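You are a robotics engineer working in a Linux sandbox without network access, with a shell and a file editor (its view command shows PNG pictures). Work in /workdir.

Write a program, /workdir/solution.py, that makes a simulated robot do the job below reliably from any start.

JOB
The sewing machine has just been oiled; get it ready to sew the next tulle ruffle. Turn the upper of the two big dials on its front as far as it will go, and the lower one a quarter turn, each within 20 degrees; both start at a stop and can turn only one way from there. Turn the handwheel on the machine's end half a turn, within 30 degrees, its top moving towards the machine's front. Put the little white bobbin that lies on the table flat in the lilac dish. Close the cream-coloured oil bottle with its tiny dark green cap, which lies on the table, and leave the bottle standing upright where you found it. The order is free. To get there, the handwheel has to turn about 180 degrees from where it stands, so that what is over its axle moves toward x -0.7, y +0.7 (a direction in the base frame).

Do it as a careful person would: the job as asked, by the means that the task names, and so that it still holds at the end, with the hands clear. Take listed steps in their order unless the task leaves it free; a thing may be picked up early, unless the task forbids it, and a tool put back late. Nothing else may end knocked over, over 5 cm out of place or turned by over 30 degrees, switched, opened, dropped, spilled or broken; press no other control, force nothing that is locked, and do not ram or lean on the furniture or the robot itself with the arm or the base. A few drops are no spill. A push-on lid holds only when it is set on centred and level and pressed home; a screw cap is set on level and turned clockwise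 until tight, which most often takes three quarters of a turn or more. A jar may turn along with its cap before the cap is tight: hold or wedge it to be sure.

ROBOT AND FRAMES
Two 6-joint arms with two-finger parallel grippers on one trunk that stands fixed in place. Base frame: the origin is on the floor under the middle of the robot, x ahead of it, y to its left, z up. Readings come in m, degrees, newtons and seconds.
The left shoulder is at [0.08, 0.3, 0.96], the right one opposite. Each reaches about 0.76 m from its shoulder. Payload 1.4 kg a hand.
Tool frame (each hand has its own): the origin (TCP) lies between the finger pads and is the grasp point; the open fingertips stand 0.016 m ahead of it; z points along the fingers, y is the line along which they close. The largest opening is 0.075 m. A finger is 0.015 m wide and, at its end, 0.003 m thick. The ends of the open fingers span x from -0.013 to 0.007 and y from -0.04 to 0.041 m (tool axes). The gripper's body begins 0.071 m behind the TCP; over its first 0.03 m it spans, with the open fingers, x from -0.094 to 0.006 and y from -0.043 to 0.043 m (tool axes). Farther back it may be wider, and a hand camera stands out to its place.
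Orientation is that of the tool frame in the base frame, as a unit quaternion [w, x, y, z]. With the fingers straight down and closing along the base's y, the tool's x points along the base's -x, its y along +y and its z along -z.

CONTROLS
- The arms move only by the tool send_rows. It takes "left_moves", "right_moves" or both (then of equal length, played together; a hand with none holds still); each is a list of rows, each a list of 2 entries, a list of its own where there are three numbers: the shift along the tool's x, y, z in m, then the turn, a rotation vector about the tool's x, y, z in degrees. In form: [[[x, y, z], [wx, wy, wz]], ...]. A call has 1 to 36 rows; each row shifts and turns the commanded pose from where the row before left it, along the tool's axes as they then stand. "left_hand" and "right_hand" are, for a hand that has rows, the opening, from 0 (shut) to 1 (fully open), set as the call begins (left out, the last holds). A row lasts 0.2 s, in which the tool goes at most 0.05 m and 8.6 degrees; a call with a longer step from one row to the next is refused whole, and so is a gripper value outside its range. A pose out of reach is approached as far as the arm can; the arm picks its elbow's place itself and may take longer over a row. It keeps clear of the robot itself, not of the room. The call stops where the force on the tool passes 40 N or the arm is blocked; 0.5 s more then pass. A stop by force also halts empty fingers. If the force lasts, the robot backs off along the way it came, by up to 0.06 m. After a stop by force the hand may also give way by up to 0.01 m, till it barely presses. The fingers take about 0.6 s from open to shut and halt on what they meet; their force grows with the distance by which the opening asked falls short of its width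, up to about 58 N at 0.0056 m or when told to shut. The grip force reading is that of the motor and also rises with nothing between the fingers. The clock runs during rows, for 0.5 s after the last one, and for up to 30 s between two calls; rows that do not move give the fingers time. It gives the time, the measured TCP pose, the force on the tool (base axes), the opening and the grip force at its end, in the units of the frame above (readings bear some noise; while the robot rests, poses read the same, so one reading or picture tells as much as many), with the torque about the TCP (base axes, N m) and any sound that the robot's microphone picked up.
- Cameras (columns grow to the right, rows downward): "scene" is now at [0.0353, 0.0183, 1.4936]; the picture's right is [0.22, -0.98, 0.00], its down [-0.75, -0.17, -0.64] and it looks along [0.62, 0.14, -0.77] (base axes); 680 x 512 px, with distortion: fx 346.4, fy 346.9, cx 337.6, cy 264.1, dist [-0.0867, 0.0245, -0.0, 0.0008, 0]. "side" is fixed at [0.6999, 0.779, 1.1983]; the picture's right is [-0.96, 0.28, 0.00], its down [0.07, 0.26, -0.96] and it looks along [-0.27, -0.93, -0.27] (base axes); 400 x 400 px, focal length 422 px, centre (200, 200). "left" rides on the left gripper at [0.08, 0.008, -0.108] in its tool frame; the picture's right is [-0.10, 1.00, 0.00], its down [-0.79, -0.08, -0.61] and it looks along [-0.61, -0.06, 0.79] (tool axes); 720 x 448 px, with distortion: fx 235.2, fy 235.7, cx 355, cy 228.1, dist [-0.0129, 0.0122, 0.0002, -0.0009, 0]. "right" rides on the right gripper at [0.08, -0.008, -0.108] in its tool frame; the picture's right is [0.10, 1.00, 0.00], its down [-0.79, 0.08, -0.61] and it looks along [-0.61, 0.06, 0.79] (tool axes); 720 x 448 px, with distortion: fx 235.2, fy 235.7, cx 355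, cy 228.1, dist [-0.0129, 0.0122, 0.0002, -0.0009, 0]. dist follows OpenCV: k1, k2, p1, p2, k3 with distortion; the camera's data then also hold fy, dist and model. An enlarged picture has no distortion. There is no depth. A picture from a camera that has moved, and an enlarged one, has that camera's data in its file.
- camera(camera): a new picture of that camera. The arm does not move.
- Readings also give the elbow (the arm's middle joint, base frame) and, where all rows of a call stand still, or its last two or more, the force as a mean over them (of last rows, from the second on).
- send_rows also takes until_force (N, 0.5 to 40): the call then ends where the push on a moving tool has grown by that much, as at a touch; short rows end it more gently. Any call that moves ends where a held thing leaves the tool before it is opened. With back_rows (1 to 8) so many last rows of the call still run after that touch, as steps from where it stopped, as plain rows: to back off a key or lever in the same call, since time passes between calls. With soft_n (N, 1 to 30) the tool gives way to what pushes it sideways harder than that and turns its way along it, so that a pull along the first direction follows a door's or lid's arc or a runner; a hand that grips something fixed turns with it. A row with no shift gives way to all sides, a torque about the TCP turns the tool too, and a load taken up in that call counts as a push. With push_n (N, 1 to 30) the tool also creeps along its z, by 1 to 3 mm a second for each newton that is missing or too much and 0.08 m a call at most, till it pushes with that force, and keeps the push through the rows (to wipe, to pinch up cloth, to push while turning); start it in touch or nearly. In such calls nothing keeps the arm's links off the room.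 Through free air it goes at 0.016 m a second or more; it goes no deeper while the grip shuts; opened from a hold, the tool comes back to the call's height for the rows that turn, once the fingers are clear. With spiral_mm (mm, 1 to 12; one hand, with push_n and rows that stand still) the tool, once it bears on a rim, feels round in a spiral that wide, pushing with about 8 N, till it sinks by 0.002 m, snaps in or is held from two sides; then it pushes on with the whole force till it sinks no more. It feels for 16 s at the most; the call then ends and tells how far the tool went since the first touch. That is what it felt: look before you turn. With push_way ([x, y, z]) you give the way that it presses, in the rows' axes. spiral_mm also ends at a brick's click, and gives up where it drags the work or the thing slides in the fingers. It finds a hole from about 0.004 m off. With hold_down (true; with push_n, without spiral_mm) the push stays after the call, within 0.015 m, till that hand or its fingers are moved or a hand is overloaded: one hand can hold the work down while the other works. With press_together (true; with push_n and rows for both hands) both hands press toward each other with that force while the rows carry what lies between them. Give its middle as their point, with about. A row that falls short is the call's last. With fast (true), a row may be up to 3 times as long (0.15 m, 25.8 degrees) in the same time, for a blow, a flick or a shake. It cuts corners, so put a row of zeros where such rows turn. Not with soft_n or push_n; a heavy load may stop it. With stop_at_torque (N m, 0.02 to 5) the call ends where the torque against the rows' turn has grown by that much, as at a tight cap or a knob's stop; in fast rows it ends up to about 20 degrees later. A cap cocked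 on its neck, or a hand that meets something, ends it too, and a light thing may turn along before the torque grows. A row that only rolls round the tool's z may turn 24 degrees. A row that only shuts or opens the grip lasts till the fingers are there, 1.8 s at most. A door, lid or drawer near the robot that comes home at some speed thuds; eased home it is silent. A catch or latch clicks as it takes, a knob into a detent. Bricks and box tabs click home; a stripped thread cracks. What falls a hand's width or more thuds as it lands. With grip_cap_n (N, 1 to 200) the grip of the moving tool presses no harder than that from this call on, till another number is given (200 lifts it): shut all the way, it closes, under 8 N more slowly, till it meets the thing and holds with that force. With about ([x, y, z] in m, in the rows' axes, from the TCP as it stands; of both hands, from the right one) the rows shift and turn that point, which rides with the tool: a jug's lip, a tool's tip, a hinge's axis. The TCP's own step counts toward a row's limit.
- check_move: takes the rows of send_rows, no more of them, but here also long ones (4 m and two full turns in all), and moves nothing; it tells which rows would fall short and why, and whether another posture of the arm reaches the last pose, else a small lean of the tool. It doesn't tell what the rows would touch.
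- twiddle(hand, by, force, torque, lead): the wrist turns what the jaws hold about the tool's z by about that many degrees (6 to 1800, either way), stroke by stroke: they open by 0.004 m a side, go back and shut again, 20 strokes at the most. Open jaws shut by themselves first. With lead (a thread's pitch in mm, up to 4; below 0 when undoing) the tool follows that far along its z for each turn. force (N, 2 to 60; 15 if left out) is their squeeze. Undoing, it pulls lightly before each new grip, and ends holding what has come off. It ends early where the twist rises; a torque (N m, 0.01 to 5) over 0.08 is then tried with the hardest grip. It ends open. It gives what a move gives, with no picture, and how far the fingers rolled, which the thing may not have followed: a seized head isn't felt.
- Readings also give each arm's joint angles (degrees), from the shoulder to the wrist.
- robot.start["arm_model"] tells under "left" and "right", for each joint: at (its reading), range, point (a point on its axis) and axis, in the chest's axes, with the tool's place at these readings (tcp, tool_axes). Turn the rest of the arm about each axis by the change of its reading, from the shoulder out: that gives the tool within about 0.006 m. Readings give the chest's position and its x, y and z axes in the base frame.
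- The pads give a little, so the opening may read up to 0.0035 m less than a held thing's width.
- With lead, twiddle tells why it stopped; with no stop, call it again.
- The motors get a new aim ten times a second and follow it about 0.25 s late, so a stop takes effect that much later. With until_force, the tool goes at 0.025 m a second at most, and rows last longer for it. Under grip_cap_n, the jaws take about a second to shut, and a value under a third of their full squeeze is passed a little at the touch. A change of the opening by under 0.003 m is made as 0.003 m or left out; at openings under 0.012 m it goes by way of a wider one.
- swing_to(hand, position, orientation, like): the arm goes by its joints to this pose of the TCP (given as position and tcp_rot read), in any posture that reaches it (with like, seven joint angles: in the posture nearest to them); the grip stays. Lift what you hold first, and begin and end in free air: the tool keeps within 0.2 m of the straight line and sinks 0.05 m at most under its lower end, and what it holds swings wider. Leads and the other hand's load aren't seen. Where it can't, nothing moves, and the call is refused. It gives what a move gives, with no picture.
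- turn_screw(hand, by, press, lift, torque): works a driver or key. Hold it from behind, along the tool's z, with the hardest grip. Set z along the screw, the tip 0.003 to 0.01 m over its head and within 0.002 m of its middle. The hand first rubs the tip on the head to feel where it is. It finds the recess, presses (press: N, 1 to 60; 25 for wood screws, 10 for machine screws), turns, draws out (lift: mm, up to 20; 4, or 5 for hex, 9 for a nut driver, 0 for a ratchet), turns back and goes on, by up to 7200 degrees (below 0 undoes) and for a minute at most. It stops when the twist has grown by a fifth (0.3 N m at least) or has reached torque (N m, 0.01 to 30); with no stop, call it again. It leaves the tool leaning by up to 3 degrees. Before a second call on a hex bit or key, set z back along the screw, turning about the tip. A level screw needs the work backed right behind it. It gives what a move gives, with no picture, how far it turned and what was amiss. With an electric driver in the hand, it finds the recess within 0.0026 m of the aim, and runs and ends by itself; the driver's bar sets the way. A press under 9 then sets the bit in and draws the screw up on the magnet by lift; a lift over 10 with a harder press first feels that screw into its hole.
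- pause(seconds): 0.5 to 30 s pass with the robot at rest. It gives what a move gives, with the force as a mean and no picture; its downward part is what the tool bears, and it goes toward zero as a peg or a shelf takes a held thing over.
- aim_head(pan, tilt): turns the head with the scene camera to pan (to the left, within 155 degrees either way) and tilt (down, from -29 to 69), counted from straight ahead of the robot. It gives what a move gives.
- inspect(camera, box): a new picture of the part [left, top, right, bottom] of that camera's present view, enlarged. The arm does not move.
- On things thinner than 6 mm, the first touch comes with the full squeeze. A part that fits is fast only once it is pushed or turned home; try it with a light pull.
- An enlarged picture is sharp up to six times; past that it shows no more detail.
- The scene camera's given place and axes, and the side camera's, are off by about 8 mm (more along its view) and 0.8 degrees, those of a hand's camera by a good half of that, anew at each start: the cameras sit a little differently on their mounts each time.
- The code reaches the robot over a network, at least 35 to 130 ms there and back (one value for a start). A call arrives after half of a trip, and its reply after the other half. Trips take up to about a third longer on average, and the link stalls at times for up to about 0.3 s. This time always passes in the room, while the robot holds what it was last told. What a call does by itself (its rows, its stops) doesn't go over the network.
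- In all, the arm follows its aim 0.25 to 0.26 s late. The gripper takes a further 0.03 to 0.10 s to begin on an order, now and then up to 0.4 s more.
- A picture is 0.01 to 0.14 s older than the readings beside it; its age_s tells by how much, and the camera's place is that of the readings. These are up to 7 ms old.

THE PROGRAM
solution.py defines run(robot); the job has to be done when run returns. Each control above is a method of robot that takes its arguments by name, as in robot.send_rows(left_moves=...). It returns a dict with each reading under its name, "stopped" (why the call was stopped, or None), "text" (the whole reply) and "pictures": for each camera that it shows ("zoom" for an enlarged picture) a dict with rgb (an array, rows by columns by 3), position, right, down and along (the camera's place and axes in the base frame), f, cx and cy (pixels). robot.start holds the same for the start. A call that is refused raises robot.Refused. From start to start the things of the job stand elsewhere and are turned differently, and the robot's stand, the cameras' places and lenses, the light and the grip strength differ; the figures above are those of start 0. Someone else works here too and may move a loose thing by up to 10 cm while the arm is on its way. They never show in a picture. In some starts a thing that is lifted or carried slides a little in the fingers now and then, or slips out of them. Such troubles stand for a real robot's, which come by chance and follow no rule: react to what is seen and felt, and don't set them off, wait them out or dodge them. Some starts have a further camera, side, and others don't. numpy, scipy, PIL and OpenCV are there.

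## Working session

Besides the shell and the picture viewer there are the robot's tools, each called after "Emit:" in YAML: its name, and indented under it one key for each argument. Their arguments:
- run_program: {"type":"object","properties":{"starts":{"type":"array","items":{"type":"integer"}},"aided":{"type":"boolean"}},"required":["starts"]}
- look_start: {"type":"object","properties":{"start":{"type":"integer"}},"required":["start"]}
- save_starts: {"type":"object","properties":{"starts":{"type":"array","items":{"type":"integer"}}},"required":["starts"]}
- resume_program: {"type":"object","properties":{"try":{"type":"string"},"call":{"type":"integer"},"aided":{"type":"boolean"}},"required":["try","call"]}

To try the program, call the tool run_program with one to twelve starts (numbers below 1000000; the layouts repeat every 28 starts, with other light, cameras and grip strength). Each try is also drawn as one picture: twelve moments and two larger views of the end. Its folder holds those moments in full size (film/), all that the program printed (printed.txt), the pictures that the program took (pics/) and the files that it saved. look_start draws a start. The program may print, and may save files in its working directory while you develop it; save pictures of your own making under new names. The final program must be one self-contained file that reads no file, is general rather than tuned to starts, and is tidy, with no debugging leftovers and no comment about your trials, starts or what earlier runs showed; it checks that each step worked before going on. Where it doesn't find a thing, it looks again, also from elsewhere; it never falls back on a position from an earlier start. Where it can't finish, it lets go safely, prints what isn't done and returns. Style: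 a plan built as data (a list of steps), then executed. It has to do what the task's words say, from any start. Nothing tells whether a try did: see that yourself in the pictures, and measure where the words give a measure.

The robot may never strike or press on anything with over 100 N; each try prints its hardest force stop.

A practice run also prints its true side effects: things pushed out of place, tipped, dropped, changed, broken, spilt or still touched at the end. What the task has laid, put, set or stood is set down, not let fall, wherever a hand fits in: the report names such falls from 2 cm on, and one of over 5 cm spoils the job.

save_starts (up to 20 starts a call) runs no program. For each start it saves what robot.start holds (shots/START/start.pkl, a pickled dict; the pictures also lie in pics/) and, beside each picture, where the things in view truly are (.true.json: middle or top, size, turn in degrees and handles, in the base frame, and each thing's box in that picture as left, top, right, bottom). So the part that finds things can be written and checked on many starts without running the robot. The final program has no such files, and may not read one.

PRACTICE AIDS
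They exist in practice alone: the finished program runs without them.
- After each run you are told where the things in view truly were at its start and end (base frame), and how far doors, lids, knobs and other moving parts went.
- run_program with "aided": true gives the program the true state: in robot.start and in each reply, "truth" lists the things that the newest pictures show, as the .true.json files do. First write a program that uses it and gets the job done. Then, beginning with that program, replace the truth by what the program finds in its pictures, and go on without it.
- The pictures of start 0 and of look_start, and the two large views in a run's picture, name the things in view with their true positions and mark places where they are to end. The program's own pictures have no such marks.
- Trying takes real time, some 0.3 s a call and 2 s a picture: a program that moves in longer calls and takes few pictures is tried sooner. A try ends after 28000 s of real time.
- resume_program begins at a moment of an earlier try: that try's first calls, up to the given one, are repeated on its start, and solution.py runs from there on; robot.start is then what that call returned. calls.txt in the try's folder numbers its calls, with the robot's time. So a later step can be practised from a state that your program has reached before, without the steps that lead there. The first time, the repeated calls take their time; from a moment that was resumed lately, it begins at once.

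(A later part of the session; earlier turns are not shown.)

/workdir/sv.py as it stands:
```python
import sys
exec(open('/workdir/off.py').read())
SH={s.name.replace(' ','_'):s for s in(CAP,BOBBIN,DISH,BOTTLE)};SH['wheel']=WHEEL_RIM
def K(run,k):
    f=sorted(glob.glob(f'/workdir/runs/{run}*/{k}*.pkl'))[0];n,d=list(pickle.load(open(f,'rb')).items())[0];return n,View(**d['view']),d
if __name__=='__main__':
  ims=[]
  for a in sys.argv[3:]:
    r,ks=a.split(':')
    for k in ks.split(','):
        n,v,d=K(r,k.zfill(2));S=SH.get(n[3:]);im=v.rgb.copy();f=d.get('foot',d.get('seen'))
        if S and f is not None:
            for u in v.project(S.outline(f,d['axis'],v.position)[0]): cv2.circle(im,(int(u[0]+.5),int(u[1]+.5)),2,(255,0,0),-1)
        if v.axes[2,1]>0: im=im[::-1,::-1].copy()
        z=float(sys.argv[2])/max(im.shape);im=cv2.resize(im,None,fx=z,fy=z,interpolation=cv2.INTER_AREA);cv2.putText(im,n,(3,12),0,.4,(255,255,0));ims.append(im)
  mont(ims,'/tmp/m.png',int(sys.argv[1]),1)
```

```bash
cd /workdir; cat src/p1_base.py
```

```text
"""Get a freshly oiled sewing machine ready: two dials, the handwheel, a bobbin and a bottle cap.

Lengths are in metres and angles in degrees. The head camera surveys the table, the hand
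cameras are registered against that survey, and every step is measured again after it is done.
"""
import heapq
from contextlib import suppress
from dataclasses import dataclass, replace
from functools import cached_property

import cv2
import numpy as np
from scipy import ndimage
from scipy.optimize import least_squares
from scipy.spatial.transform import Rotation

UP = np.array([0.0, 0.0, 1.0])
TABLE = 0.75
WORKSPACE = np.array([0.42, 0.08, TABLE])
FINGERTIP = np.array([0.0, 0.0, 0.016])
FULL_OPENING = 0.075


class Trouble(Exception):
    """A step did not go as planned; the message says what was seen or felt."""


class Stopped(Trouble):
    """The robot ended a move early."""


# ---------------------------------------------------------------- geometry

def unit(v):
    v = np.asarray(v, float)
    return v / np.linalg.norm(v, axis=-1, keepdims=True)


def turn(axis, degrees):
    """Rotation matrices about one axis, for one angle or an array of them."""
    degrees = np.asarray(degrees, float)
    vectors = degrees.reshape(-1, 1) * unit(axis)
    return Rotation.from_rotvec(vectors, degrees=True).as_matrix().reshape(degrees.shape + (3, 3))


def rotation_vector(matrix):
    flat = Rotation.from_matrix(matrix.reshape(-1, 3, 3)).as_rotvec(degrees=True)
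    return flat.reshape(matrix.shape[:-1])


def rotation_matrix(vector):
    return Rotation.from_rotvec(vector, degrees=True).as_matrix()


def apply(matrices, vectors):
    return np.einsum('...ij,...j->...i', matrices, vectors)


def pointing(heading, dip, roll=0.0):
    """Tool axes for fingers that point along a heading, dipped below level, camera underneath."""
    level = np.array([[0.0, 0.0, 1.0], [0.0, 1.0, 0.0], [-1.0, 0.0, 0.0]])
    return turn(UP, heading) @ turn([0, 1, 0], dip) @ turn([1, 0, 0], roll) @ level


def ring(radius, count=24, first=0.0, last=360.0):
    angles = np.radians(np.linspace(first, last, count, endpoint=False))
    return radius * np.stack([np.cos(angles), np.sin(angles), np.zeros(count)], -1)


def grid(*axes):
    return np.stack(np.meshgrid(*axes, indexing='ij'), -1).reshape(-1, len(axes))


def wrap(degrees):
    return (degrees + 180.0) % 360.0 - 180.0


def minimise(misses, x, slack=1.0, step=0.03):
    """Least squares from x on that gives little weight to misses beyond the slack."""
    def slopes(x):
        return np.transpose([misses(x + nudge) - misses(x - nudge) for nudge in step * np.eye(len(x))]) / (2 * step)

    return least_squares(misses, x, slopes, loss='cauchy', f_scale=slack, max_nfev=40).x


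# ---------------------------------------------------------------- pictures

def blur(image, sigma):
    return cv2.GaussianBlur(np.asarray(image, np.float32), (0, 0), sigma)


@dataclass
class View:
    """A picture with its camera; the columns of axes are right, down and along."""
    rgb: np.ndarray
    position: np.ndarray
    axes: np.ndarray
    focal: np.ndarray
    centre: np.ndarray
    distortion: np.ndarray

    @classmethod
    def of(cls, picture):
        axes = np.array([picture[name] for name in ('right', 'down', 'along')], float).T
        return cls(np.asarray(picture['rgb']), np.array(picture['position'], float),
                   Rotation.from_matrix(axes).as_matrix(),
                   np.array([picture['f'], picture.get('fy', picture['f'])], float),
                   np.array([picture['cx'], picture['cy']], float),
                   np.array(picture.get('dist', np.zeros(5)), float))

    @property
    def size(self):
        return np.array(self.rgb.shape[1::-1])

    @cached_property
    def smooth(self):
        return blur(self.rgb, 0.7)

    @cached_property
    def wood(self):
        """The colour of the table's wood."""
        pixels = self.smooth[::3, ::3].reshape(-1, 3) + 4
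        red, green, blue = pixels.T
        wood = pixels[(red > 1.2 * green) & (green > 1.2 * blue) & (red > 40)]
        return np.median(wood, 0) if len(wood) > 300 else np.percentile(pixels, 90, axis=0) * [0.68, 0.5, 0.325]

    @cached_property
    def tones(self):
        """Coolness, pinkness and lightness of each pixel, as logarithms relative to the table's wood."""
        relative = np.log((self.smooth + 4) / self.wood)
        return (relative @ [[-1, 1, 0], [0, -2, 1], [1, 1, 0]]).astype(np.float32)

    @cached_property
    def edges(self):
        """Sharp edges as unit vectors at twice the angle of their normals; soft shading and grain give little."""
        down, right = np.gradient(blur(self.rgb, 1.0) - blur(self.rgb, 3.0), axis=(0, 1))
        power = np.sum(right ** 2 + down ** 2, -1, keepdims=True)
        return np.stack([right ** 2 - down ** 2, 2 * right * down], -1).sum(2) / (power + 4 * np.median(power) + 0.05)

    def _bend(self, xy):
        k1, k2, p1, p2, k3 = self.distortion
        x, y = xy[..., 0], xy[..., 1]
        r2 = np.minimum(x * x + y * y, 4.0)
        radial = k1 * r2 + k2 * r2 ** 2 + k3 * r2 ** 3
        return np.stack([x * radial + 2 * p1 * x * y + p2 * (r2 + 2 * x * x),
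                         y * radial + p1 * (r2 + 2 * y * y) + 2 * p2 * x * y], -1)

    def project(self, points):
        local = (np.asarray(points) - self.position) @ self.axes
        xy = local[..., :2] / np.maximum(local[..., 2:], 1e-3)
        if self.distortion.any():
            xy = xy + self._bend(xy)
        return self.centre + self.focal * xy

    def rays(self, pixels):
        seen = xy = (np.asarray(pixels, float) - self.centre) / self.focal
        for _ in range(8):
            xy = seen - self._bend(xy)
        return unit(np.concatenate([xy, np.ones_like(xy[..., :1])], -1) @ self.axes.T)

    def at_height(self, pixels, height):
        rays = self.rays(pixels)
        return self.position + rays * (height - self.position[2]) / rays[..., 2:]

    def shows(self, points, margin=0):
        pixels = self.project(points)
        return np.all((pixels >= margin) & (pixels <= self.size - 1 - margin), -1)

    def towards(self, point):
        """Two directions across the line of sight to a point, and the one along it."""
        sight = unit(point - self.position)
        sideways = unit(np.cross(sight, UP))
        return np.array([sideways, np.cross(sight, sideways), sight])

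    def pixel_size(self, point):
        return (point - self.position) @ self.axes[:, 2] / self.focal[0]

    def sample(self, image, points, outside=0.0):
        """Values of an image of this view where the points appear."""
        pixels = self.project(points)
        flat = pixels.reshape(-1, 2).T[::-1]
        planes = image[..., None] if image.ndim == 2 else image
        values = [ndimage.map_coordinates(planes[..., k], flat, np.float32, order=1, cval=outside)
                  for k in range(planes.shape[2])]
        return np.stack(values, -1).reshape(pixels.shape[:-1] + image.shape[2:])

    def moved(self, shift, rotation):
        return replace(self, position=self.position + shift, axes=rotation @ self.axes)

    def box_around(self, point, span):
        half = max(span / 2 / self.pixel_size(point), 12)
        middle = np.clip(self.project(point), 8, self.size - 8)
        corners = np.clip([middle - half, middle + half], 0, self.size)
        return [int(v) for v in corners.ravel()]


# ---------------------------------------------------------------- arms

class Arm:
    """One arm, moved in joint space.

    The motors' readings differ from the true joint angles by an offset that the cameras measure.
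    Poses given to and taken from this class are true ones.
    """
    JOINTS = [0, 1, 3, 4, 5, 6]
    PLAY = np.array([0.15, 0.5, 0.3, 0.15, 0.2, 0.15])
    STIFFNESS = np.array([1.4, 1.4, 1.4, 0.175, 0.175, 0.175])
    MOBILITY = np.array([1.0, 0.5, 1.0, 1.5, 1.0, 0.3])

    def __init__(self, robot, side):
        self.robot, self.side, self.reading = robot, side, robot.start
        model = robot.start['arm_model'][side]
        chest = np.array(robot.start['chest position'])
        self.zero = np.array(model['at'])[self.JOINTS]
        self.limits = np.array(model['range'])[self.JOINTS]
        self.pivots = np.array(model['point'])[self.JOINTS] + chest
        self.spindles = unit(np.array(model['axis'])[self.JOINTS])
        self.tcp = np.array(model['tcp']) + chest
        self.tool = Rotation.from_matrix(np.array(model['tool_axes']).T).as_matrix()
        self.offset = np.zeros(6)
        self.aim = self.motors
        point, axes = self.forward(self.aim)
        camera = View.of(robot.start['pictures'][side])
        self.mount = replace(camera, position=(camera.position - point) @ axes, axes=axes.T @ camera.axes)
        self.mount_error = np.zeros(3)

    def chain(self, joints):
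        """Tool point, tool axes, joint pivots and joint spindles for any array of joint angles."""
        joints = np.asarray(joints, float)
        axes, shift = np.eye(3), np.zeros(joints.shape[:-1] + (3,))
        pivots, spindles = [], []
        for k in range(6):
            pivots.append(apply(axes, self.pivots[k]) + shift)
            spindles.append(np.broadcast_to(apply(axes, self.spindles[k]), shift.shape))
            axes = axes @ turn(self.spindles[k], joints[..., k] - self.zero[k])
            shift = pivots[k] - apply(axes, self.pivots[k])
        return apply(axes, self.tcp) + shift, axes @ self.tool, np.stack(pivots, -2), np.stack(spindles, -2)

    def forward(self, joints):
        return self.chain(joints)[:2]

    def linearise(self, joints, point, axes):
        """The Jacobian (per degree) and the remaining shift and turn (radians) to a pose."""
        at, facing, pivots, spindles = self.chain(joints)
        columns = np.concatenate([np.cross(spindles, at[..., None, :] - pivots), spindles], -1)
        twist = np.radians(rotation_vector(axes @ np.swapaxes(facing, -1, -2)))
        return np.radians(np.swapaxes(columns, -1, -2)), np.concatenate([point - at, twist], -1)

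    def inverse(self, point, axes, seed=None):
        """Joint angles for any array of poses, and whether each is reached with room to spare."""
        shape = np.broadcast_shapes(np.shape(point)[:-1], np.shape(axes)[:-2])
        joints = np.broadcast_to([0, 25, 100, 0, 90, 0] if seed is None else seed, shape + (6,))
        scale = np.array([1, 1, 1, 0.2, 0.2, 0.2])
        for _ in range(25):
            jacobian, error = self.linearise(joints, point, axes)
            jacobian, error = jacobian * scale[:, None], error * scale
            miss = np.linalg.norm(error, axis=-1)
            if miss.max() < 2e-5:
                break
            across = np.swapaxes(jacobian, -1, -2)
            step = np.linalg.solve(across @ jacobian + 2e-8 * np.eye(6), across @ error[..., None])[..., 0]
            step /= np.maximum(1, np.abs(step).max(-1, keepdims=True) / 25)
            joints = np.clip(joints + step, *(self.limits.T + self.offset))
        return joints, (miss < 5e-4) & self.allowed(joints)

    def allowed(self, joints, slack=0.0):
        """Whether postures keep off the joint limits and the stretched elbow and folded wrist."""
        low = np.maximum(self.limits[:, 0] + 3, [-180, -180, 30, -180, 14, -180])
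        high = np.minimum(self.limits[:, 1] - 3, [180, 180, 165, 180, 166, 180])
        motors = joints - self.offset
        return np.all((motors >= low - slack) & (motors <= high + slack), -1)

    def read(self, name):
        return np.array(self.reading[f'{self.side}_{name}'])

    @property
    def motors(self):
        """The motors' angles, refined with the finer reading of the tool's pose."""
        joints = self.read('joint angles')[self.JOINTS]
        axes = Rotation.from_quat(np.roll(self.read('tcp_rot'), -1)).as_matrix()
        jacobian, error = self.linearise(joints, self.read('position'), axes)
        weight = 1 / np.array([5e-5, 5e-5, 5e-5, 1e-3, 1e-3, 1e-3])
        system = np.vstack([jacobian * weight[:, None], np.eye(6) / 0.03])
        return joints + np.linalg.lstsq(system, np.r_[error * weight, np.zeros(6)], rcond=None)[0]

    @property
    def joints(self):
        return self.motors + self.offset

    @property
    def point(self):
        return self.forward(self.joints)[0]

    @property
    def axes(self):
        return self.forward(self.joints)[1]

    @property
    def width(self):
        return float(self.read('gripper_width'))

    def anchor(self):
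        """Set the commanded pose to where the tool is, so that it is known exactly."""
        self.aim = self.motors
        point, axes = self.forward(self.aim)
        self.reading = self.robot.swing_to(
            hand=self.side, position=point.tolist(), like=self.read('joint angles').tolist(),
            orientation=np.roll(Rotation.from_matrix(axes).as_quat(), 1).tolist())

    def command(self, aims, opening=None, **options):
        """Send one row for each set of motor angles."""
        for first in range(0, len(aims), 36):
            points, axes = self.forward(np.vstack([self.aim, aims[first:first + 36]]))
            back = np.swapaxes(axes[:-1], -1, -2)
            rows = np.stack([apply(back, np.diff(points, axis=0)), rotation_vector(back @ axes[1:])], 1)
            options[f'{self.side}_moves'] = rows.tolist()
            if opening is not None:
                options[f'{self.side}_hand'] = float(np.clip(opening / FULL_OPENING, 0, 1))
            self.reading = self.robot.send_rows(**options)
            self.aim = np.array(aims[first:first + 36][-1])
            if self.reading['stopped']:
                reason = self.reading['stopped']
                self.anchor()
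                raise Stopped(f'the {self.side} arm was stopped ({reason})')

    def steer(self, aims, speed=0.2, **options):
        """Run through a list of motor angles at an even pace that eases in and out."""
        aims = np.vstack([self.aim, aims])
        dense = np.concatenate([np.linspace(a, b, 8, endpoint=False) for a, b in zip(aims, aims[1:])] + [aims[-1:]])
        points, axes = self.forward(dense)
        twist = np.linalg.norm(rotation_vector(np.swapaxes(axes[:-1], -1, -2) @ axes[1:]), axis=-1)
        effort = np.max([np.linalg.norm(np.diff(points, axis=0), axis=-1), twist * 0.0055,
                         np.abs(np.diff(dense, axis=0)).max(-1) * 0.004], 0)
        rows = np.r_[0, np.cumsum(effort + 1e-9)] / (0.2 * speed)
        pace = np.r_[0.5, np.ones(max(int(np.ceil(rows[-1] - 1)), 0)), 0.4, 0.1]
        marks = np.cumsum(pace) / pace.sum() * rows[-1]
        self.command(np.stack([np.interp(marks, rows, column) for column in dense.T], -1), **options)

    def follow(self, path, speed=0.2, **options):
        """Follow true joint angles, leading each motor by the play in its joint."""
        path = np.atleast_2d(path) - self.offset
        steps = np.diff(np.vstack([self.motors, path]), axis=0)
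        lead, aims = self.aim - self.motors, []
        for target, step in zip(path, steps):
            lead = np.clip(lead + 4 * step, -self.PLAY, self.PLAY)
            aims.append(target + lead)
        self.steer(aims, speed, **options)

    def trail(self, points, axes):
        """Joint angles along a run of close poses, each solved from the one before."""
        path = [self.joints]
        for point, facing in zip(points, axes):
            joints, _ = self.inverse(point, facing, path[-1])
            if (np.linalg.norm(self.forward(joints)[0] - point) > 0.003 or np.abs(joints - path[-1]).max() > 25
                    or not self.allowed(joints, slack=10)):
                raise Trouble(f'the {self.side} arm cannot reach {np.round(point, 3)}')
            path.append(joints)
        return np.array(path[1:])

    def line(self, point, axes=None):
        """Joint angles along the straight line from the present pose to another."""
        start, facing = self.forward(self.joints)
        twist = rotation_vector((facing if axes is None else axes) @ facing.T)
        count = int(max(np.linalg.norm(point - start) / 0.01, np.linalg.norm(twist) / 5)) + 1
        share = np.arange(1, count + 1)[:, None] / count
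        return self.trail(start + share * (point - start), rotation_matrix(share * twist) @ facing)

    def slide(self, point, axes=None, speed=0.08, **options):
        self.follow(self.line(point, axes), speed, **options)

    def settle(self, point, tolerance=0.001, tries=8):
        """Creep onto a point, favouring the joints that have the least play to take up."""
        tolerance = np.broadcast_to(tolerance, 3)
        play = self.PLAY.copy()
        for _ in range(tries):
            jacobian, error = self.linearise(self.joints, point, self.axes)
            if np.linalg.norm(error[:3] / tolerance) < 1:
                break
            before, mobility = self.motors, self.MOBILITY
            for _ in range(3):
                step = mobility * (np.linalg.pinv(jacobian[:3] * mobility) @ error[:3])
                slack = np.maximum(play - np.sign(step) * (self.aim - before), 0)
                mobility = self.MOBILITY / (1 + slack / 0.4)
            push = step + np.sign(step) * np.minimum(slack, 5 * np.abs(step))
            self.command([self.aim + push / 2, self.aim + push, self.aim + push])
        return point - self.point

    def bearing(self, joints, force, tip):
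        """Motor angles at which a point of the tool, held in this posture, pushes with a force."""
        point, axes, pivots, spindles = self.chain(joints)
        torques = np.cross(spindles, point + axes @ tip - pivots) @ force
        return joints - self.offset + torques / self.STIFFNESS

    def grip(self, opening, force=None):
        """Set the opening and wait for the fingers."""
        options = {} if force is None else {'grip_cap_n': force}
        self.command([self.aim] * 5, opening, **options)

    def expected_view(self, joints=None):
        point, axes = self.forward(self.joints if joints is None else joints)
        return replace(self.mount, position=point + axes @ (self.mount.position + self.mount_error),
                       axes=axes @ self.mount.axes)

    def look(self, point=None, span=None):
        """A picture from the hand, enlarged around a point if one is given, with its true camera."""
        if point is None:
            picture = self.robot.camera(camera=self.side)['pictures'][self.side]
        else:
            box = self.expected_view().box_around(point, span)
            picture = self.robot.inspect(camera=self.side, box=box)['pictures']['zoom']
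        view = View.of(picture)
        (read_point, read_axes), (point, axes) = self.forward(self.motors), self.forward(self.joints)
        place = (view.position - read_point) @ read_axes + self.mount_error
        return replace(view, position=point + axes @ place, axes=axes @ read_axes.T @ view.axes)

    def calibrate(self, view, fitted):
        """Correct the joint offsets, given a hand view and where its camera has proved to be."""
        rotation = fitted.axes @ view.axes.T
        point, axes = fitted.position + rotation @ (self.point - view.position), rotation @ self.axes
        weight, before = np.repeat([1 / 0.0005, 1 / np.radians(0.3)], 3), self.offset
        for _ in range(3):
            jacobian, error = self.linearise(self.joints, point, axes)
            system = np.vstack([jacobian * weight[:, None], np.eye(6) / 2])
            self.offset = self.offset + np.linalg.lstsq(system, np.r_[error * weight, (before - self.offset) / 2], rcond=None)[0]
```

```bash
cd /workdir; python sv.py 3 420 023_start1:37,38,39 023_start0:42,43,44 023_start7:37,38,39; cat src/p2_see.py src/p3_things.py src/p6_bench.py
```

```text
# ---------------------------------------------------------------- calibration

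def fingertip_error(view, point, axes, width):
    """How far the hand camera sits from its given place, from the outlines of the open fingers."""
    corner, pitch = np.array([0.006, 0.0, 0.016]), 1e-4
    camera = (view.position - point) @ axes
    sight = unit((corner - camera) * [1, 0, 1])
    upward = np.array([sight[2], 0, -sight[0]])
    across, along = np.arange(-0.012, 0.012, pitch), np.arange(0.01, -0.014, -pitch)
    found = []
    for sign in (-1, 1):
        outward = np.array([0, sign, 0])
        patch = corner + (width / 2 + across[None, :, None]) * outward + along[:, None, None] * upward
        grey = view.sample(view.rgb.mean(2), point + patch @ axes.T, 255)
        finger, backdrop = np.percentile(grey[-40:], 15), np.percentile(grey[:40], 30)
        labels, count = ndimage.label(grey < (finger + backdrop) / 2)
        if backdrop < 1.5 * finger or not count:
            return None
        outline = labels == np.bincount(labels.ravel())[1:].argmax() + 1
        top = outline.any(1).argmax()
        if not 0 < top < len(along) - 20:
            return None
        inner = outline[top + 10:top + 20].argmax(1).mean()
        found.append(corner + (width / 2 + across[0] + inner * pitch) * outward + along[top] * upward)
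    span = found[1] - found[0]
    error = corner - camera - (np.mean(found, 0) - camera) * width / np.linalg.norm(span)
    return error if abs(span @ upward) < 0.003 and np.linalg.norm(error) < 0.015 else None


def wood_grain(view, points):
    """The table's grain as seen from above, with even contrast, and where it is visible."""
    colour = view.sample(view.rgb, points) + 4
    red, green, blue = np.moveaxis(blur(colour, 1), -1, 0)
    wood = ndimage.binary_erosion((red > 1.3 * blue) & (red > 1.1 * green) & (red > 25), iterations=2)
    level = np.log(colour[..., 0] + colour[..., 1])

    def mean(image, sigma):
        return blur(image * wood, sigma) / (blur(wood, sigma) + 1e-3)

    detail = mean(level, 1) - mean(level, 5)
    return (wood * detail / np.sqrt(mean(detail ** 2, 8) + 1e-5)).astype(np.float32), wood


def register(view, reference):
    """Correct a hand view's camera so that it sees the table's grain where the reference does."""
    xs, ys, half = np.arange(0.08, 0.85, 0.0015), np.arange(-0.3, 0.5, 0.0015), 18
    points = grid(xs, ys, [TABLE]).reshape(len(xs), len(ys), 3)
    known, known_wood = wood_grain(reference, points)
    fitted = view
    for reach, slack in ((32, 6.0), (8, 1.5), (4, 1.0)):
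        seen, seen_wood = wood_grain(fitted, points)
        padded = np.pad(known, reach)
        pixels, places = [], []
        for i, j in grid(np.arange(half, len(xs) - half, 14), np.arange(half, len(ys) - half, 14)):
            patch = np.s_[i - half:i + half + 1, j - half:j + half + 1]
            if seen_wood[patch].mean() < 0.6 or known_wood[patch].mean() < 0.3:
                continue
            around = padded[i - half:i + half + 2 * reach + 1, j - half:j + half + 2 * reach + 1]
            match = cv2.matchTemplate(around, seen[patch], cv2.TM_CCORR_NORMED)
            a, b = np.unravel_index(match.argmax(), match.shape)
            if match[a, b] > 0.5 and 0 < min(a, b) and max(a, b) < 2 * reach:
                lines = np.array([match[a - 1:a + 2, b], match[a, b - 1:b + 2]])
                peak = [a, b] + (lines[:, 2] - lines[:, 0]) / (2 * lines @ [-1, 2, -1] + 1e-9)
                pixels.append(fitted.project(points[i, j]))
                places.append(points[i, j] + np.r_[peak - reach, 0] * 0.0015)
        if len(places) < 12:
            return None

        def misses(x):
            moved = view.moved(x[:3] / 1000, rotation_matrix(x[3:]))
            return 1000 * (moved.at_height(pixels, TABLE) - places)[:, :2]

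        x = np.r_[1000 * (fitted.position - view.position), rotation_vector(fitted.axes @ view.axes.T)]
        for scale in (3 * slack, slack):
            x = minimise(lambda x: np.r_[misses(x).ravel(), x[:3] / 15, x[3:] / 4], x, scale)
        fitted = view.moved(x[:3] / 1000, rotation_matrix(x[3:]))
    agreeing = np.linalg.norm(misses(x), axis=1) < 1.5
    return fitted if agreeing.sum() >= 15 and agreeing.mean() > 0.6 else None


# ---------------------------------------------------------------- round things

@dataclass(frozen=True)
class Colour:
    """Ranges of coolness, pinkness and lightness, as logarithms relative to the table's wood."""
    coolness: tuple
    pinkness: tuple
    lightness: tuple

    def likeness(self, view):
        low, high = np.array([self.coolness, self.pinkness, self.lightness], np.float32).T
        depth = np.minimum(view.tones - low, high - view.tones) / np.float32([0.16, 0.1, 0.25])
        return np.clip(depth.min(-1) + 0.5, 0, 1)


WOOD = Colour((-0.6, 0.35), (-0.2, 0.3), (-1.2, 0.8))
WHITE = Colour((0.5, 1.1), (-0.08, 0.26), (0.1, 2.0))
LILAC = Colour((0.5, 1.2), (0.21, 0.7), (-0.5, 0.9))
CREAM = Colour((0.25, 0.68), (-0.25, 0.1), (0.15, 2.0))
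GREEN = Colour((0.35, 1.5), (-1.0, -0.04), (-2.8, 0.1))
DARK = Colour((-3.0, 3.0), (-3.0, 3.0), (-5.0, 0.1))
BLACK = Colour((0.4, 1.3), (-0.1, 0.4), (-3.0, -0.3))


@dataclass(frozen=True)
class Shape:
    """A round thing: its colours, its radius at some heights, and rings that show a telltale colour."""
    name: str
    colours: tuple
    profile: tuple
    telltales: tuple

    def edge(self, eye):
        """Points and outward normals of the outline seen from a place, in axes near, sideways and along."""
        radii, heights = np.array([(0, self.profile[0][1]), *self.profile, (0, self.profile[-1][1])]).T
        spread = radii[:-1] * np.diff(heights) + np.diff(radii) * (eye[2] - heights[:-1])
        bearings = np.arccos(np.clip(spread / (np.diff(heights) * eye[0] + 1e-12), -1, 1))
        knots = np.stack([np.repeat(radii, 2)[1:-1], np.repeat(heights, 2)[1:-1], np.repeat(bearings, 2)], -1)
        radius, height, bearing = np.concatenate(np.linspace(knots[:-1], knots[1:], 60, False, axis=1)).T
        points = np.stack([radius * np.cos(bearing), radius * np.sin(bearing), height], -1)
        sights = unit(eye - points)
        normals = np.cross(np.diff(points, axis=0), sights[1:])
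        lengths = np.cumsum(np.linalg.norm(normals, axis=1) * (points[1:, 1] > 1e-6))
        chosen = np.searchsorted(lengths, np.arange(0.5, lengths[-1] / self.spacing) * self.spacing)
        points, normals = points[chosen], unit(normals[chosen])
        rays = points[:, None] + np.linspace(-3, 3, 60)[:, None] * self.radius * sights[chosen, None]
        inside = np.interp(rays[..., 2], heights, radii, 0, 0) - np.linalg.norm(rays[..., :2], axis=-1)
        visible = inside.max(1) < 0.01 * self.radius
        return [np.vstack([half[visible], half[visible] * [1, -1, 1]]) for half in (points, normals)]

    @property
    def spacing(self):
        return self.radius / 8

    @property
    def radius(self):
        return max(radius for radius, _ in self.profile)

    @property
    def middle(self):
        return (self.profile[0][1] + self.profile[-1][1]) / 2

    def outline(self, foot, axis, eye):
        """Points and outward normals of the outline, for any array of places."""
        side = unit(np.cross(axis, eye - foot))
        axes = np.stack(np.broadcast_arrays(np.cross(side, axis), side, axis), -2)
        points, normals = self.edge(apply(axes, eye - foot).reshape(-1, 3).mean(0))
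        return foot[..., None, :] + points @ axes, normals @ axes


BOBBIN = Shape('bobbin', (WHITE,), ((0.0101, 0.0), (0.0101, 0.0118)), ((DARK, 0.0005, 0.0118), (WHITE, 0.007, 0.0118)))
DISH = Shape('dish', (LILAC,), ((0.034, 0.021), (0.034, 0.021)), ((LILAC, 0.028, 0.021),))
SAUCER = Shape('saucer', (WHITE,), ((0.073, 0.027), (0.073, 0.027)), ((WHITE, 0.05, 0.027),))
BOTTLE = Shape('oil bottle', (CREAM, WHITE, GREEN),
               ((0.0215, 0.0), (0.0215, 0.0982), (0.0196, 0.1053), (0.0105, 0.1121), (0.0105, 0.1225), (0.0051, 0.1256), (0.0017, 0.137)),
               ((CREAM, 0.012, 0.108), (GREEN, 0.02, 0.018)))
CAP = Shape('cap', (GREEN,), ((0.0067, 0.0), (0.0049, 0.0113), (0.004, 0.015)), ((GREEN, 0.002, 0.011),))


def contrast(view, shape, feet):
    """How well an upright shape stands out from the wood at each of some places, from 0 to 1."""
    like = np.max([colour.likeness(view) for colour in shape.colours], 0)
    around = WOOD.likeness(view)
    apart = np.maximum(around, 0.4 * (1 - like))
    points, normals = shape.outline(feet, UP, view.position)
    gaps = np.maximum(np.array([0.12, 0.35]) * shape.radius, view.pixel_size(feet.reshape(-1, 3).mean(0)))
    return np.mean([view.sample(like * (1 - around / 2), points - gap * normals)
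                    * view.sample(apart, points + gap * normals, 0.4) for gap in gaps], (0, -1))


def search(view, shape):
    """The likeliest place of an upright shape's foot on the table, by its colours, and its score."""
    stride = max(int(0.1 * shape.radius / np.linalg.norm(view.position - WORKSPACE) * view.focal[0]), 1)
    level = shape.telltales[0][2]
    pixels = grid(*(np.arange(0, size, stride) for size in view.size))
    feet = view.at_height(pixels, TABLE + level) - level * UP
    feet = feet[(np.linalg.norm(feet - WORKSPACE, axis=1) < 0.5) & (view.rays(pixels)[:, 2] < 0)]
    scores = np.ones(len(feet))
    for colour, radius, level in shape.telltales:
        seen = view.sample(colour.likeness(view), feet[:, None] + ring(radius, 8) + level * UP).mean(1)
        scores *= np.minimum(seen / (0.2 if shape.radius > radius > 0.9 * shape.radius else 0.8), 1)
        feet, scores = feet[scores > 0.3], scores[scores > 0.3]
    if not len(feet):
        return None, 0.0
    scores *= np.concatenate([contrast(view, shape, part) for part in np.array_split(feet, len(feet) // 4000 + 1)])
    return feet[scores.argmax()], scores.max()


def strongest_edges(view, points, normals, reach):
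    """Pixels of the sharpest change of colour across an outline, and how sharp it is."""
    steps = np.linspace(-reach, reach, 25)
    colours = view.sample(view.smooth, points[:, None] + steps[:, None] * normals[:, None], np.nan)
    slopes = np.nan_to_num(np.linalg.norm(colours[:, 2:] - colours[:, :-2], axis=-1))
    peaks = np.maximum(slopes - 0.7 * slopes.max(1, keepdims=True), 0)
    peaks *= np.abs(np.arange(23) - slopes.argmax(1)[:, None]) <= 3
    shifts = peaks @ steps[1:-1] / (peaks.sum(1) + 1e-9)
    return view.project(points + shifts[:, None] * normals), slopes.max(1)


def edge_match(view, points, normals, shifts, slack):
    """How much of an outline lies on edges that run its way, give or take some pixels, for each of some shifts."""
    right, down = unit(view.project(points + 1e-4 * normals) - view.project(points)).T
    edges = view.sample(blur(view.edges, slack), points + shifts[:, None])
    return (edges[..., 0] @ (right ** 2 - down ** 2) + edges[..., 1] @ (2 * right * down)) / len(points)


def trace(view, shape, foot, freedom, axis=UP, tilt=0.0, hidden=lambda points: np.False_):
    """Fit a shape to the edges in a view; it may shift by up to the rows of freedom and tilt by some degrees.

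    Returns the foot, the axis and how well the visible outline matches, from 0 to 1.
    """
    pixel, pivot = view.pixel_size(foot + 1.6 * shape.middle * axis), 1.6 * shape.middle * axis

    def pose(x):
        rotation = rotation_matrix(x[3:] * tilt)
        return foot + x[:3] @ freedom + pivot - rotation @ pivot, rotation

    def outline(x):
        place, rotation = pose(x)
        points, normals = shape.outline(place, rotation @ axis, view.position)
        shown = view.shows(points, 3) & ~hidden(points)
        return points[shown], normals[shown]

    def refine(x):
        for reach in np.maximum(np.array([0.08, 0.05, 0.05]) * shape.radius, 3 * pixel):
            (place, rotation), (points, normals) = pose(x), outline(x)
            if len(points) < 10:
                return 0.0, x
            pixels, sharpness = strongest_edges(view, points, normals, reach)
            seen = sharpness >= 0.08 * np.percentile(sharpness, 80)
            ways = unit(view.project(points + 1e-4 * normals) - view.project(points)) * 3 * pixel / reach

            def misses(x, local=(points - place) @ rotation):
                place, rotation = pose(x)
                return np.r_[np.sum((view.project(place + local @ rotation.T) - pixels) * ways, -1)[seen], x / 2]

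            x = minimise(misses, x, step=0.003)
        return edge_match(view, *outline(x), np.zeros((1, 3)), 1.0)[0], x

    points, normals = outline(np.zeros(6))
    if len(points) < 10:
        return foot, axis, 0.0
    pitch = max(0.06 * shape.radius / pixel, 1.5)
    counts = [round(np.abs(view.project(points + way) - view.project(points)).max() / pitch) for way in freedom]
    tries = grid(*(np.arange(-count, count + 1) / max(count, 1) for count in counts))
    matches = edge_match(view, points, normals, tries @ freedom, pitch / 2).reshape(2 * np.array(counts) + 1)
    order = np.argsort(-matches.max((0, 1)))[:4]
    starts = [tries.reshape(-1, 2 * counts[2] + 1, 3)[matches[..., depth].argmax(), depth] for depth in order]
    match, x = max((refine(np.r_[start, 0, 0, 0]) for start in starts), key=lambda result: result[0])
    place, rotation = pose(x)
    return place, rotation @ axis, match


# ---------------------------------------------------------------- the workbench

HEAD_POSES = [(5, 58), (15, 52), (-8, 52)]
TILES = grid([0.6, 0.3], [-0.12, 0.14, 0.38], [TABLE])
WOOD_VIEWS = {'left': [((0.42, 0.15, 0.95), -20, 60), ((0.36, 0.25, 0.95), 0, 60), ((0.46, 0.1, 0.97), -40, 70)],
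              'right': [((0.42, 0.08, 0.95), 40, 60), ((0.36, 0.15, 0.95), 60, 60), ((0.46, 0.0, 0.97), 20, 70)]}
LOOKOUTS = {'left': [((0.52, 0.05, 0.95), -45, 65), ((0.3, 0.25, 0.95), -10, 80), ((0.4, -0.05, 0.97), -60, 70)],
            'right': [((0.58, -0.12, 0.95), 15, 55), ((0.32, 0.0, 0.95), 50, 80), ((0.45, -0.2, 0.97), 10, 70)]}


class Bench:
    """The robot and what it has seen and done. The head camera's view of the table is the common frame."""

    def __init__(self, robot):
        self.robot, self.room = robot, Room()
        self.arms = [Arm(robot, side) for side in PARKED]
        self.wide = self.reference = self.machine = None
        self.places, self.offsets = {}, {}
        self.first_angles, self.angles, self.stopped = {}, {}, set()
        self.cap_holds = False

    def glance(self, point=None, span=None):
        """A picture from the head, enlarged around a point if one is given."""
        if point is None:
            return View.of(self.robot.camera(camera='scene')['pictures']['scene'])
        view = View.of(self.robot.inspect(camera='scene', box=self.wide.box_around(point, span))['pictures']['zoom'])
        if self.reference:
            view.wood = self.reference.wood
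        return view

    def park(self):
        for arm in self.arms:
            if np.abs(arm.joints - PARKED[arm.side]).max() > 10:
                self.room.travel(arm, PARKED[arm.side])

    def reachable(self, arm, points, axes, margin=0.015, width=None, touch=()):
        """Postures for an array of poses, and which of them are reached and clear."""
        joints, reached = arm.inverse(points, axes)
        return joints, reached & (self.room.clearance(arm, joints, width, touch) > margin)

    def visit(self, arm, points, axes):
        """Go to the first of some poses that is reached and clear."""
        joints, usable = self.reachable(arm, points, axes)
        if not usable.any():
            raise Trouble(f'the {arm.side} arm has no room to work')
        self.room.travel(arm, joints.reshape(-1, 6)[usable.argmax()])

    def tour(self, arm, stations):
        """Yield a hand's view from each of some stations that it can get to."""
        for point, heading, dip in stations:
            with suppress(Trouble):
                self.visit(arm, point + np.array([[0.0], [0.04]]) * UP, pointing(heading, dip))
                yield arm.look()

    def register(self, arm):
        """Calibrate an arm on the table's grain, or return to that calibration."""
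        if arm in self.offsets:
            arm.offset = self.offsets[arm]
            return
        for view in self.tour(arm, WOOD_VIEWS[arm.side]):
            fitted = register(view, self.reference)
            if fitted:
                arm.calibrate(view, fitted)
                self.offsets[arm] = arm.offset
                return
        raise Trouble(f'the {arm.side} camera does not recognise the table')

    def note(self, shape, foot):
        self.places[shape] = foot
        self.room.blocks[shape.name] = [post(foot, radius, height) for (radius, _), (_, height)
                                        in zip(shape.profile, shape.profile[1:])]

    def spot(self, shape, view, look):
        """Search a view for a thing on the table, confirm it in a closer picture and note its place."""
        foot, score = search(view, shape)
        if score < 0.15:
            return False
        close = look(foot + shape.middle * UP, 0.04 + 3 * max(shape.radius, shape.middle))
        foot, _, match = trace(close, shape, foot, np.diag([0.01, 0.01, 0.0]))
        log('spot', shape.name, foot, score, match, keep_view(shape.name, close, foot=foot, axis=UP))
        if match < 0.45:
            return False
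        self.note(shape, foot)
        return True

    def spot_from_head(self, shape):
        areas = [(self.places[shape], 0.35)] if shape in self.places else []
        areas += [(WORKSPACE, 0.6)] + [(tile, 0.36) for tile in TILES]
        return any(self.spot(shape, self.glance(*area), self.glance) for area in areas)

    def find(self, shape):
        """The place of a thing on the table, as the head sees it or else one of the hands."""
        if self.spot_from_head(shape):
            return self.places[shape]
        for arm in self.arms:
            self.register(arm)
            found = any(self.spot(shape, view, arm.look) for view in self.tour(arm, LOOKOUTS[arm.side]))
            self.park()
            if found:
                return self.places[shape]
        raise Trouble(f'the {shape.name} is nowhere to be seen')

    def look_around(self):
        """Bring the loose obstacles up to date."""
        view = self.glance()
        self.room.blocks['sprays'] = [block for frame in search_sprays(view, self.machine) for block in spray_blocks(frame)]
        for shape in SAUCER, DISH, BOTTLE:
            if shape not in self.places or contrast(view, shape, self.places[shape]) < 0.3:
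                self.spot(shape, view, self.glance)


def clear_view(bench):
    """Fold both arms out of the head's view and measure where the hand cameras sit."""
    for arm in bench.arms:
        arm.anchor()
        arm.slide(arm.point + 0.08 * UP, speed=0.2)
        arm.follow(PARKED[arm.side])
        error = fingertip_error(arm.look(arm.point + arm.axes @ FINGERTIP, 0.11), arm.point, arm.axes, arm.width)
        log('mount', error)
        if error is not None:
            arm.mount_error = error


def survey(bench):
    """Measure the machine and the cloth before it."""
    for pan, tilt in HEAD_POSES:
        bench.robot.aim_head(pan=pan, tilt=tilt)
        bench.wide = bench.glance()
        rough, score = search_machine(bench.wide)
        if score > 0.1:
            view = bench.glance(rough.at([0.05, -0.03, 0.92]), 0.24)
            fitted, _, matches = fit_panel(view, rough, 0.012)
            log('machine', score, matches)
            if matches.min() > 0.6:
                break
    else:
        raise Trouble('the sewing machine is not recognised')
    axes = turn(UP, np.degrees(np.arctan2(fitted.axes[1, 0], fitted.axes[0, 0])))
    bench.machine = Frame(view.at_height(view.project(fitted.at(PANEL)), PANEL[2]) - axes @ PANEL, axes)
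    bench.reference = bench.glance(WORKSPACE, 0.55)
    bench.room.blocks.update(machine_blocks(bench.machine), cloth=[Heap(bench.wide, bench.machine)])
```

View /tmp/m.png

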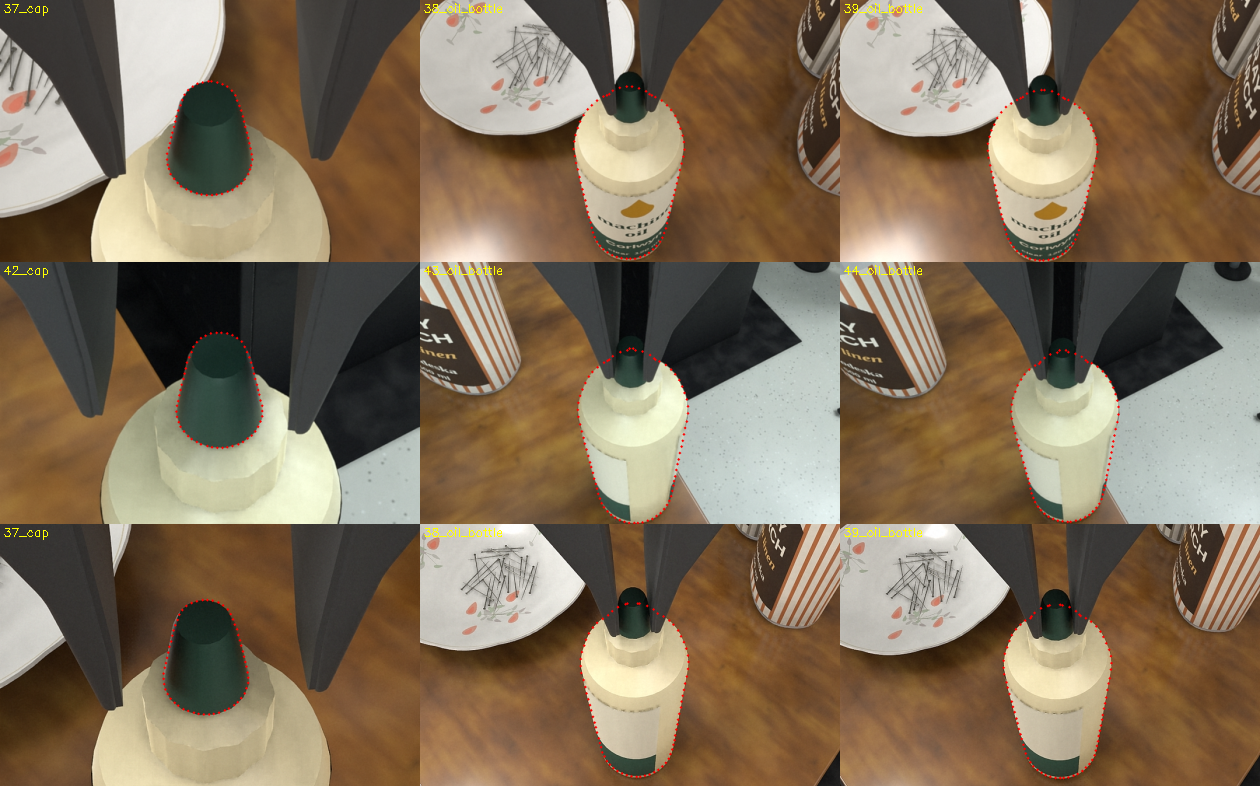

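```bash
cd /workdir; ls runs/022_start5 | tr '\n' ' '; echo; grep -A40 "carry cap" runs/022_start5/log.txt | cut -c1-260; for r in 018_start0 019_start0 020_start0 021_start5; do echo == $r; tail -25 runs/$r/printed.txt | cut -c1-240; done
```

```text
00_read.pkl 01_saucer.pkl 02_dish.pkl 03_oil_bottle.pkl 04_wheel.pkl 05_wheel.pkl 06_wheel.pkl 07_wheel.pkl 08_wheel.pkl 09_wheel.pkl 10_wheel.pkl 11_wheel.pkl 12_wheel.pkl 13_wheel.pkl 14_read.pkl 15_wheel.pkl 16_wheel.pkl 17_wheel.pkl 18_wheel.pkl 19_read.pkl 20_dish.pkl 21_seated.pkl 22_dish.pkl 23_bobbin.pkl 24_bobbin.pkl 25_bobbin.pkl 26_bobbin.pkl 27_dish.pkl 28_bobbin.pkl 29_dish.pkl 30_bobbin.pkl 31_dish.pkl 32_dish.pkl 33_seated.pkl 34_dish.pkl 35_bobbin.pkl 36_dish.pkl 37_seated.pkl 38_dish.pkl 39_bobbin.pkl 40_bobbin.pkl 41_bobbin.pkl 42_bobbin.pkl 43_dish.pkl 44_seated.pkl 45_dish.pkl 46_bobbin.pkl 47_bobbin.pkl 48_bobbin.pkl 49_bobbin.pkl 50_dish.pkl 51_seated.pkl 52_oil_bottle.pkl 53_seated.pkl 54_oil_bottle.pkl 55_cap.pkl 56_cap.pkl 57_cap.pkl 58_cap.pkl 59_oil_bottle.pkl 60_cap.pkl 61_oil_bottle.pkl 62_cap.pkl 63_oil_bottle.pkl 64_cap.pkl 65_cap.pkl 66_cap.pkl 67_oil_bottle.pkl 68_oil_bottle.pkl 69_oil_bottle.pkl 70_seated.pkl 71_read.pkl 72_dish.pkl 73_seated.pkl 74_dish.pkl 75_bobbin.pkl 76_bobbin.pkl 77_bobbin.pkl 78_bobbin.pkl 79_dish.pkl 80_seated.pkl 81_dish.pkl 82_bobbin.pkl 83_bobbin.pkl 84_bobbin.pkl 85_bobbin.pkl 86_bobbin.pkl 87_dish.pkl 88_seated.pkl 89_oil_bottle.pkl 90_seated.pkl calls.txt film film.png log.pkl pics printed.txt solution.py 
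== 018_start0
Traceback (most recent call last):
  File "solution.py", line 1185, in run
    A.slide(A.point+.03*UP);R=pointing(20,88);A.slide(top+.03*UP-R@tip,R)
                                              ~~~~~~~^^^^^^^^^^^^^^^^^^^^
  File "solution.py", line 347, in slide
    self.follow(self.line(point, axes), speed, **options)
                ~~~~~~~~~^^^^^^^^^^^^^
  File "solution.py", line 344, in line
    return self.trail(start + share * (point - start), rotation_matrix(share * twist) @ facing)
           ~~~~~~~~~~^^^^^^^^^^^^^^^^^^^^^^^^^^^^^^^^^^^^^^^^^^^^^^^^^^^^^^^^^^^^^^^^^^^^^^^^^^
  File "solution.py", line 334, in trail
    raise Trouble(f'the {self.side} arm cannot reach {np.round(point, 3)}')
<run_path>.Trouble: the right arm cannot reach [ 0.484 -0.146  0.944]
== 019_start0
slide [-0.3 -0.7  0.4] [-0.01  0.62 -0.43  0.12 -0.03  0.18] settle [1.5 1.7 5.6] 8 [-0.05  0.59 -1.25  0.6  -0.01  0.05]
slide [ 0.  -0.4  1.1] [-0.1   0.21  0.49 -0.43  0.17 -0.32] settle [-1.   0.3  1.6] 8 [-0.06  0.1  -1.08  0.74  0.25 -0.02]
slide [-1.3 -0.7 -3.6] [ 0.13 -0.95  0.24 -0.32  0.09  0.38] settle [-0.4 -0.3 -0.2] 1 [ 0.17 -0.26 -1.5   0.65  0.08  0.07]
slide [-0.6 -1.3  1.8] [ 0.24  1.59 -1.87  0.98  0.04  0.25] settle [-0.4  0.7 -1.4] 8 [-0.01  0.1  -0.17  0.08  0.01  0.16]
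slide [-1.   0.4 -4. ] [-0.19 -1.52  1.19 -0.85 -0.14 -0.49] settle [-0.2 -0.2 -0.1] 1 [-0.23 -1.02  0.09 -0.15 -0.15 -0.44]
[ 0.7 -0.4  1.3] 1.0
[ 0.7 -0.2  2.3] [([0.488, -0.135, 0.883], -94.0, 0), ([0.488, -0.135, 0.818], 40.0, 0)]
4 [0.1 0.  1.6] [-0.6  0.4  3.5] [([0.488, -0.135, 0.883], -94.0, 0), ([0.488, -0.135, 0.818], 40.0, 0)]
8 [0.5 0.2 0.7] [-3.2 -1.2  6.5] [([0.488, -0.135, 0.883], -94.0, 0), ([0.488, -0.135, 0.818], 40.0, 0)]
12 [ 0.4  0.2 -0.1] [ 1.3  0.9 11.8] [([0.488, -0.135, 0.883], -94.0, 0), ([0.488, -0.135, 0.818], 40.0, 0)]
16 [ 0.3  0.1 -0.8] [-1.8 -2.2 14.9] [([0.488, -0.135, 0.883], -94.0, 1), ([0.488, -0.135, 0.818], 40.0, 0)]
20 [ 0.3  0.2 -1.6] [-3.3 -2.  18.2] [([0.488, -0.135, 0.883], -94.0, 1), ([0.488, -0.135, 0.818], 40.0, 0)]
25 [ 0.   0.2 -2.9] [-0.9  0.1 23.8] [([0.488, -0.135, 0.883], -94.0, 1), ([0.488, -0.135, 0.818], 40.0, 0)]
30 [-1.1 -0.1 -5.6] [-1.9 -0.5 27.8] [([0.488, -0.135, 0.883], -94.0, 1), ([0.488, -0.135, 0.818], 40.0, 0)]
0 [0.2 0.4 1.9] [-0.6 -0.1  2.3] [([0.488, -0.135, 0.883], -94.0, 0), ([0.488, -0.135, 0.818], 40.0, 0)]
[([0.488, -0.135, 0.883], -94.0, 0), ([0.488, -0.135, 0.818], 40.0, 0)]
['stopped', 'text', 'time_s', 'left_position', 'left_tcp_rot', 'left_wrist_force', 'left_wrist_torque', 'left_gripper_width', 'left_grasp_force', 'left_joint angles', 'left_elbow', 'right_position', 'right_tcp_rot', 'right_wrist_force', 'ri
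left_position: [0.2895, 0.575, 1.1043]
left_tcp_rot: [0.639, -0.302, 0.64, 0.302]
left_wrist_force: [-1.2, -0.6, -0.2]
left_wrist_torque: [0.02, 0.01, -0.03]
left_gripper_width: 0.075
left_grasp_force: 0.1
left_joint angles: [-49.9, -35.3, 0.0, 145.2, -19.7, 90.6, 0.0]
left_elbow: [-0.
== 020_start0
[-0.4  1.3 -2.2] 0.7203665375709534 1.0
[ -1.2  -0.2 -13.8]
grip 0.0117 [([0.489, -0.135, 0.883], -92.0, 0), ([0.489, -0.135, 0.819], 42.0, 0)]
0.004 [-0.9 -0.7  1.5] [-6.8 -2.2  0. ] 0.0117 [([0.488, -0.136, 0.885], -92.0, 0), ([0.488, -0.136, 0.82], 43.0, 0)]
0.008 [-0.2 -0.1  4.9] [-6.8 -4.2 -2.5] 0.0117 [([0.489, -0.136, 0.888], -92.0, 0), ([0.489, -0.135, 0.824], 43.0, 0)]
0.012 [ 0.1  0.4 10.5] [6.7 2.2 0.6] 0.0117 [([0.489, -0.135, 0.893], -91.0, 0), ([0.489, -0.134, 0.829], 43.0, 0)]
0.006 [ 0.2 -0.3  3.7] [ 4.8  1.6 -0.5] 0.0117 [([0.488, -0.136, 0.886], -91.0, 0), ([0.488, -0.136, 0.822], 43.0, 0)]
0 [-0.8 -1.2 -0. ] [7.9 3.3 1.4] 0.0117 [([0.487, -0.136, 0.883], -91.0, 0), ([0.487, -0.136, 0.819], 43.0, 0)]
-0.002 [-0.9 -0.4 -0.1] [8.3 3.  3.4] 0.0117 [([0.487, -0.136, 0.883], -91.0, 0), ([0.487, -0.136, 0.819], 43.0, 0)]
 the grip shut on nothing [([0.498, -0.126, 0.883], 163.0, 1), ([0.499, -0.125, 0.819], -45.0, 1)]
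['time_s: 197.1', 'fingers rolled: 0.0', 'strokes: 0', 'stopped: the jaws are shut, and hold nothing'] the jaws are shut, and hold nothing [([0.498, -0.126, 0.883], 162.0, 1), ([0.499, -0.125, 0.819], -45.0, 1)]
radial -1 -0.5,-0.5|69.5 -0.5,-0.5|69.5 -0.5,-0.5|69.5 -2.5,-3.9|70.2 -2.5,-3.9|70.2 -3.9,-5.8|70.9 -3.9,-5.8|70.9 -4.9,-6.3|71.1 -5.2,-6.3|71.4 -5.3,-6.3|71.5
radial 1 -5.3,-6.3|71.5 -5.3,-6.2|71.5 -5.3,-6.3|71.5 -5.4,-6.2|71.4 -5.4,-6.1|71.4 -3.4,-3.1|70.9 -3.4,-3.3|70.9 -3.0,-2.6|70.7 -2.2,-1.8|70.5 -0.9,0.3|70.0
down -1 -0.8,1.0|69.9 -0.7,1.0|69.9 -0.5,2.0|69.7 -0.8,2.1|69.7 -0.8,2.1|69.7 -1.6,1.9|69.6 -1.9,2.6|69.5 -1.9,2.6|69.5 -2.0,3.1|69.4 -0.9,5.6|68.9
down 1 -0.8,5.4|68.9 -0.8,5.4|68.9 -0.7,5.4|68.8 -0.6,5.4|68.8 -0.5,5.3|68.9 -0.5,5.2|68.9 0.3,5.2|68.9 0.3,5.1|68.9 0.0,3.6|69.3 0.0,3.5|69.3
== 021_start5
close the oil bottle: the left arm has no clear way
close the oil bottle: the left arm has no clear way
close the oil bottle: the left arm has no clear way
close the oil bottle: the left arm has no clear way
close the oil bottle: the left arm has no clear way
turn the upper dial as far as it will go: the left arm has no clear way
turn the upper dial as far as it will go: the left arm has no clear way
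turn the upper dial as far as it will go: the left arm has no clear way
turn the lower dial a quarter turn: the left arm has no clear way
turn the lower dial a quarter turn: the left arm has no clear way
turn the lower dial a quarter turn: the left arm has no clear way
turn the handwheel half a turn: the left arm has no clear way
turn the handwheel half a turn: the left arm has no clear way
turn the handwheel half a turn: the left arm has no clear way
lay the bobbin in the dish: the left arm has no clear way
lay the bobbin in the dish: the left arm has no clear way
lay the bobbin in the dish: the left arm has no clear way
close the oil bottle: the left arm has no clear way
close the oil bottle: the left arm has no clear way
close the oil bottle: the left arm has no clear way
Not done: turn the upper dial as far as it will go.
Not done: turn the lower dial a quarter turn.
Not done: turn the handwheel half a turn.
Not done: lay the bobbin in the dish.
Not done: close the oil bottle.grep: runs/022_start5/log.txt: No such file or directory
```

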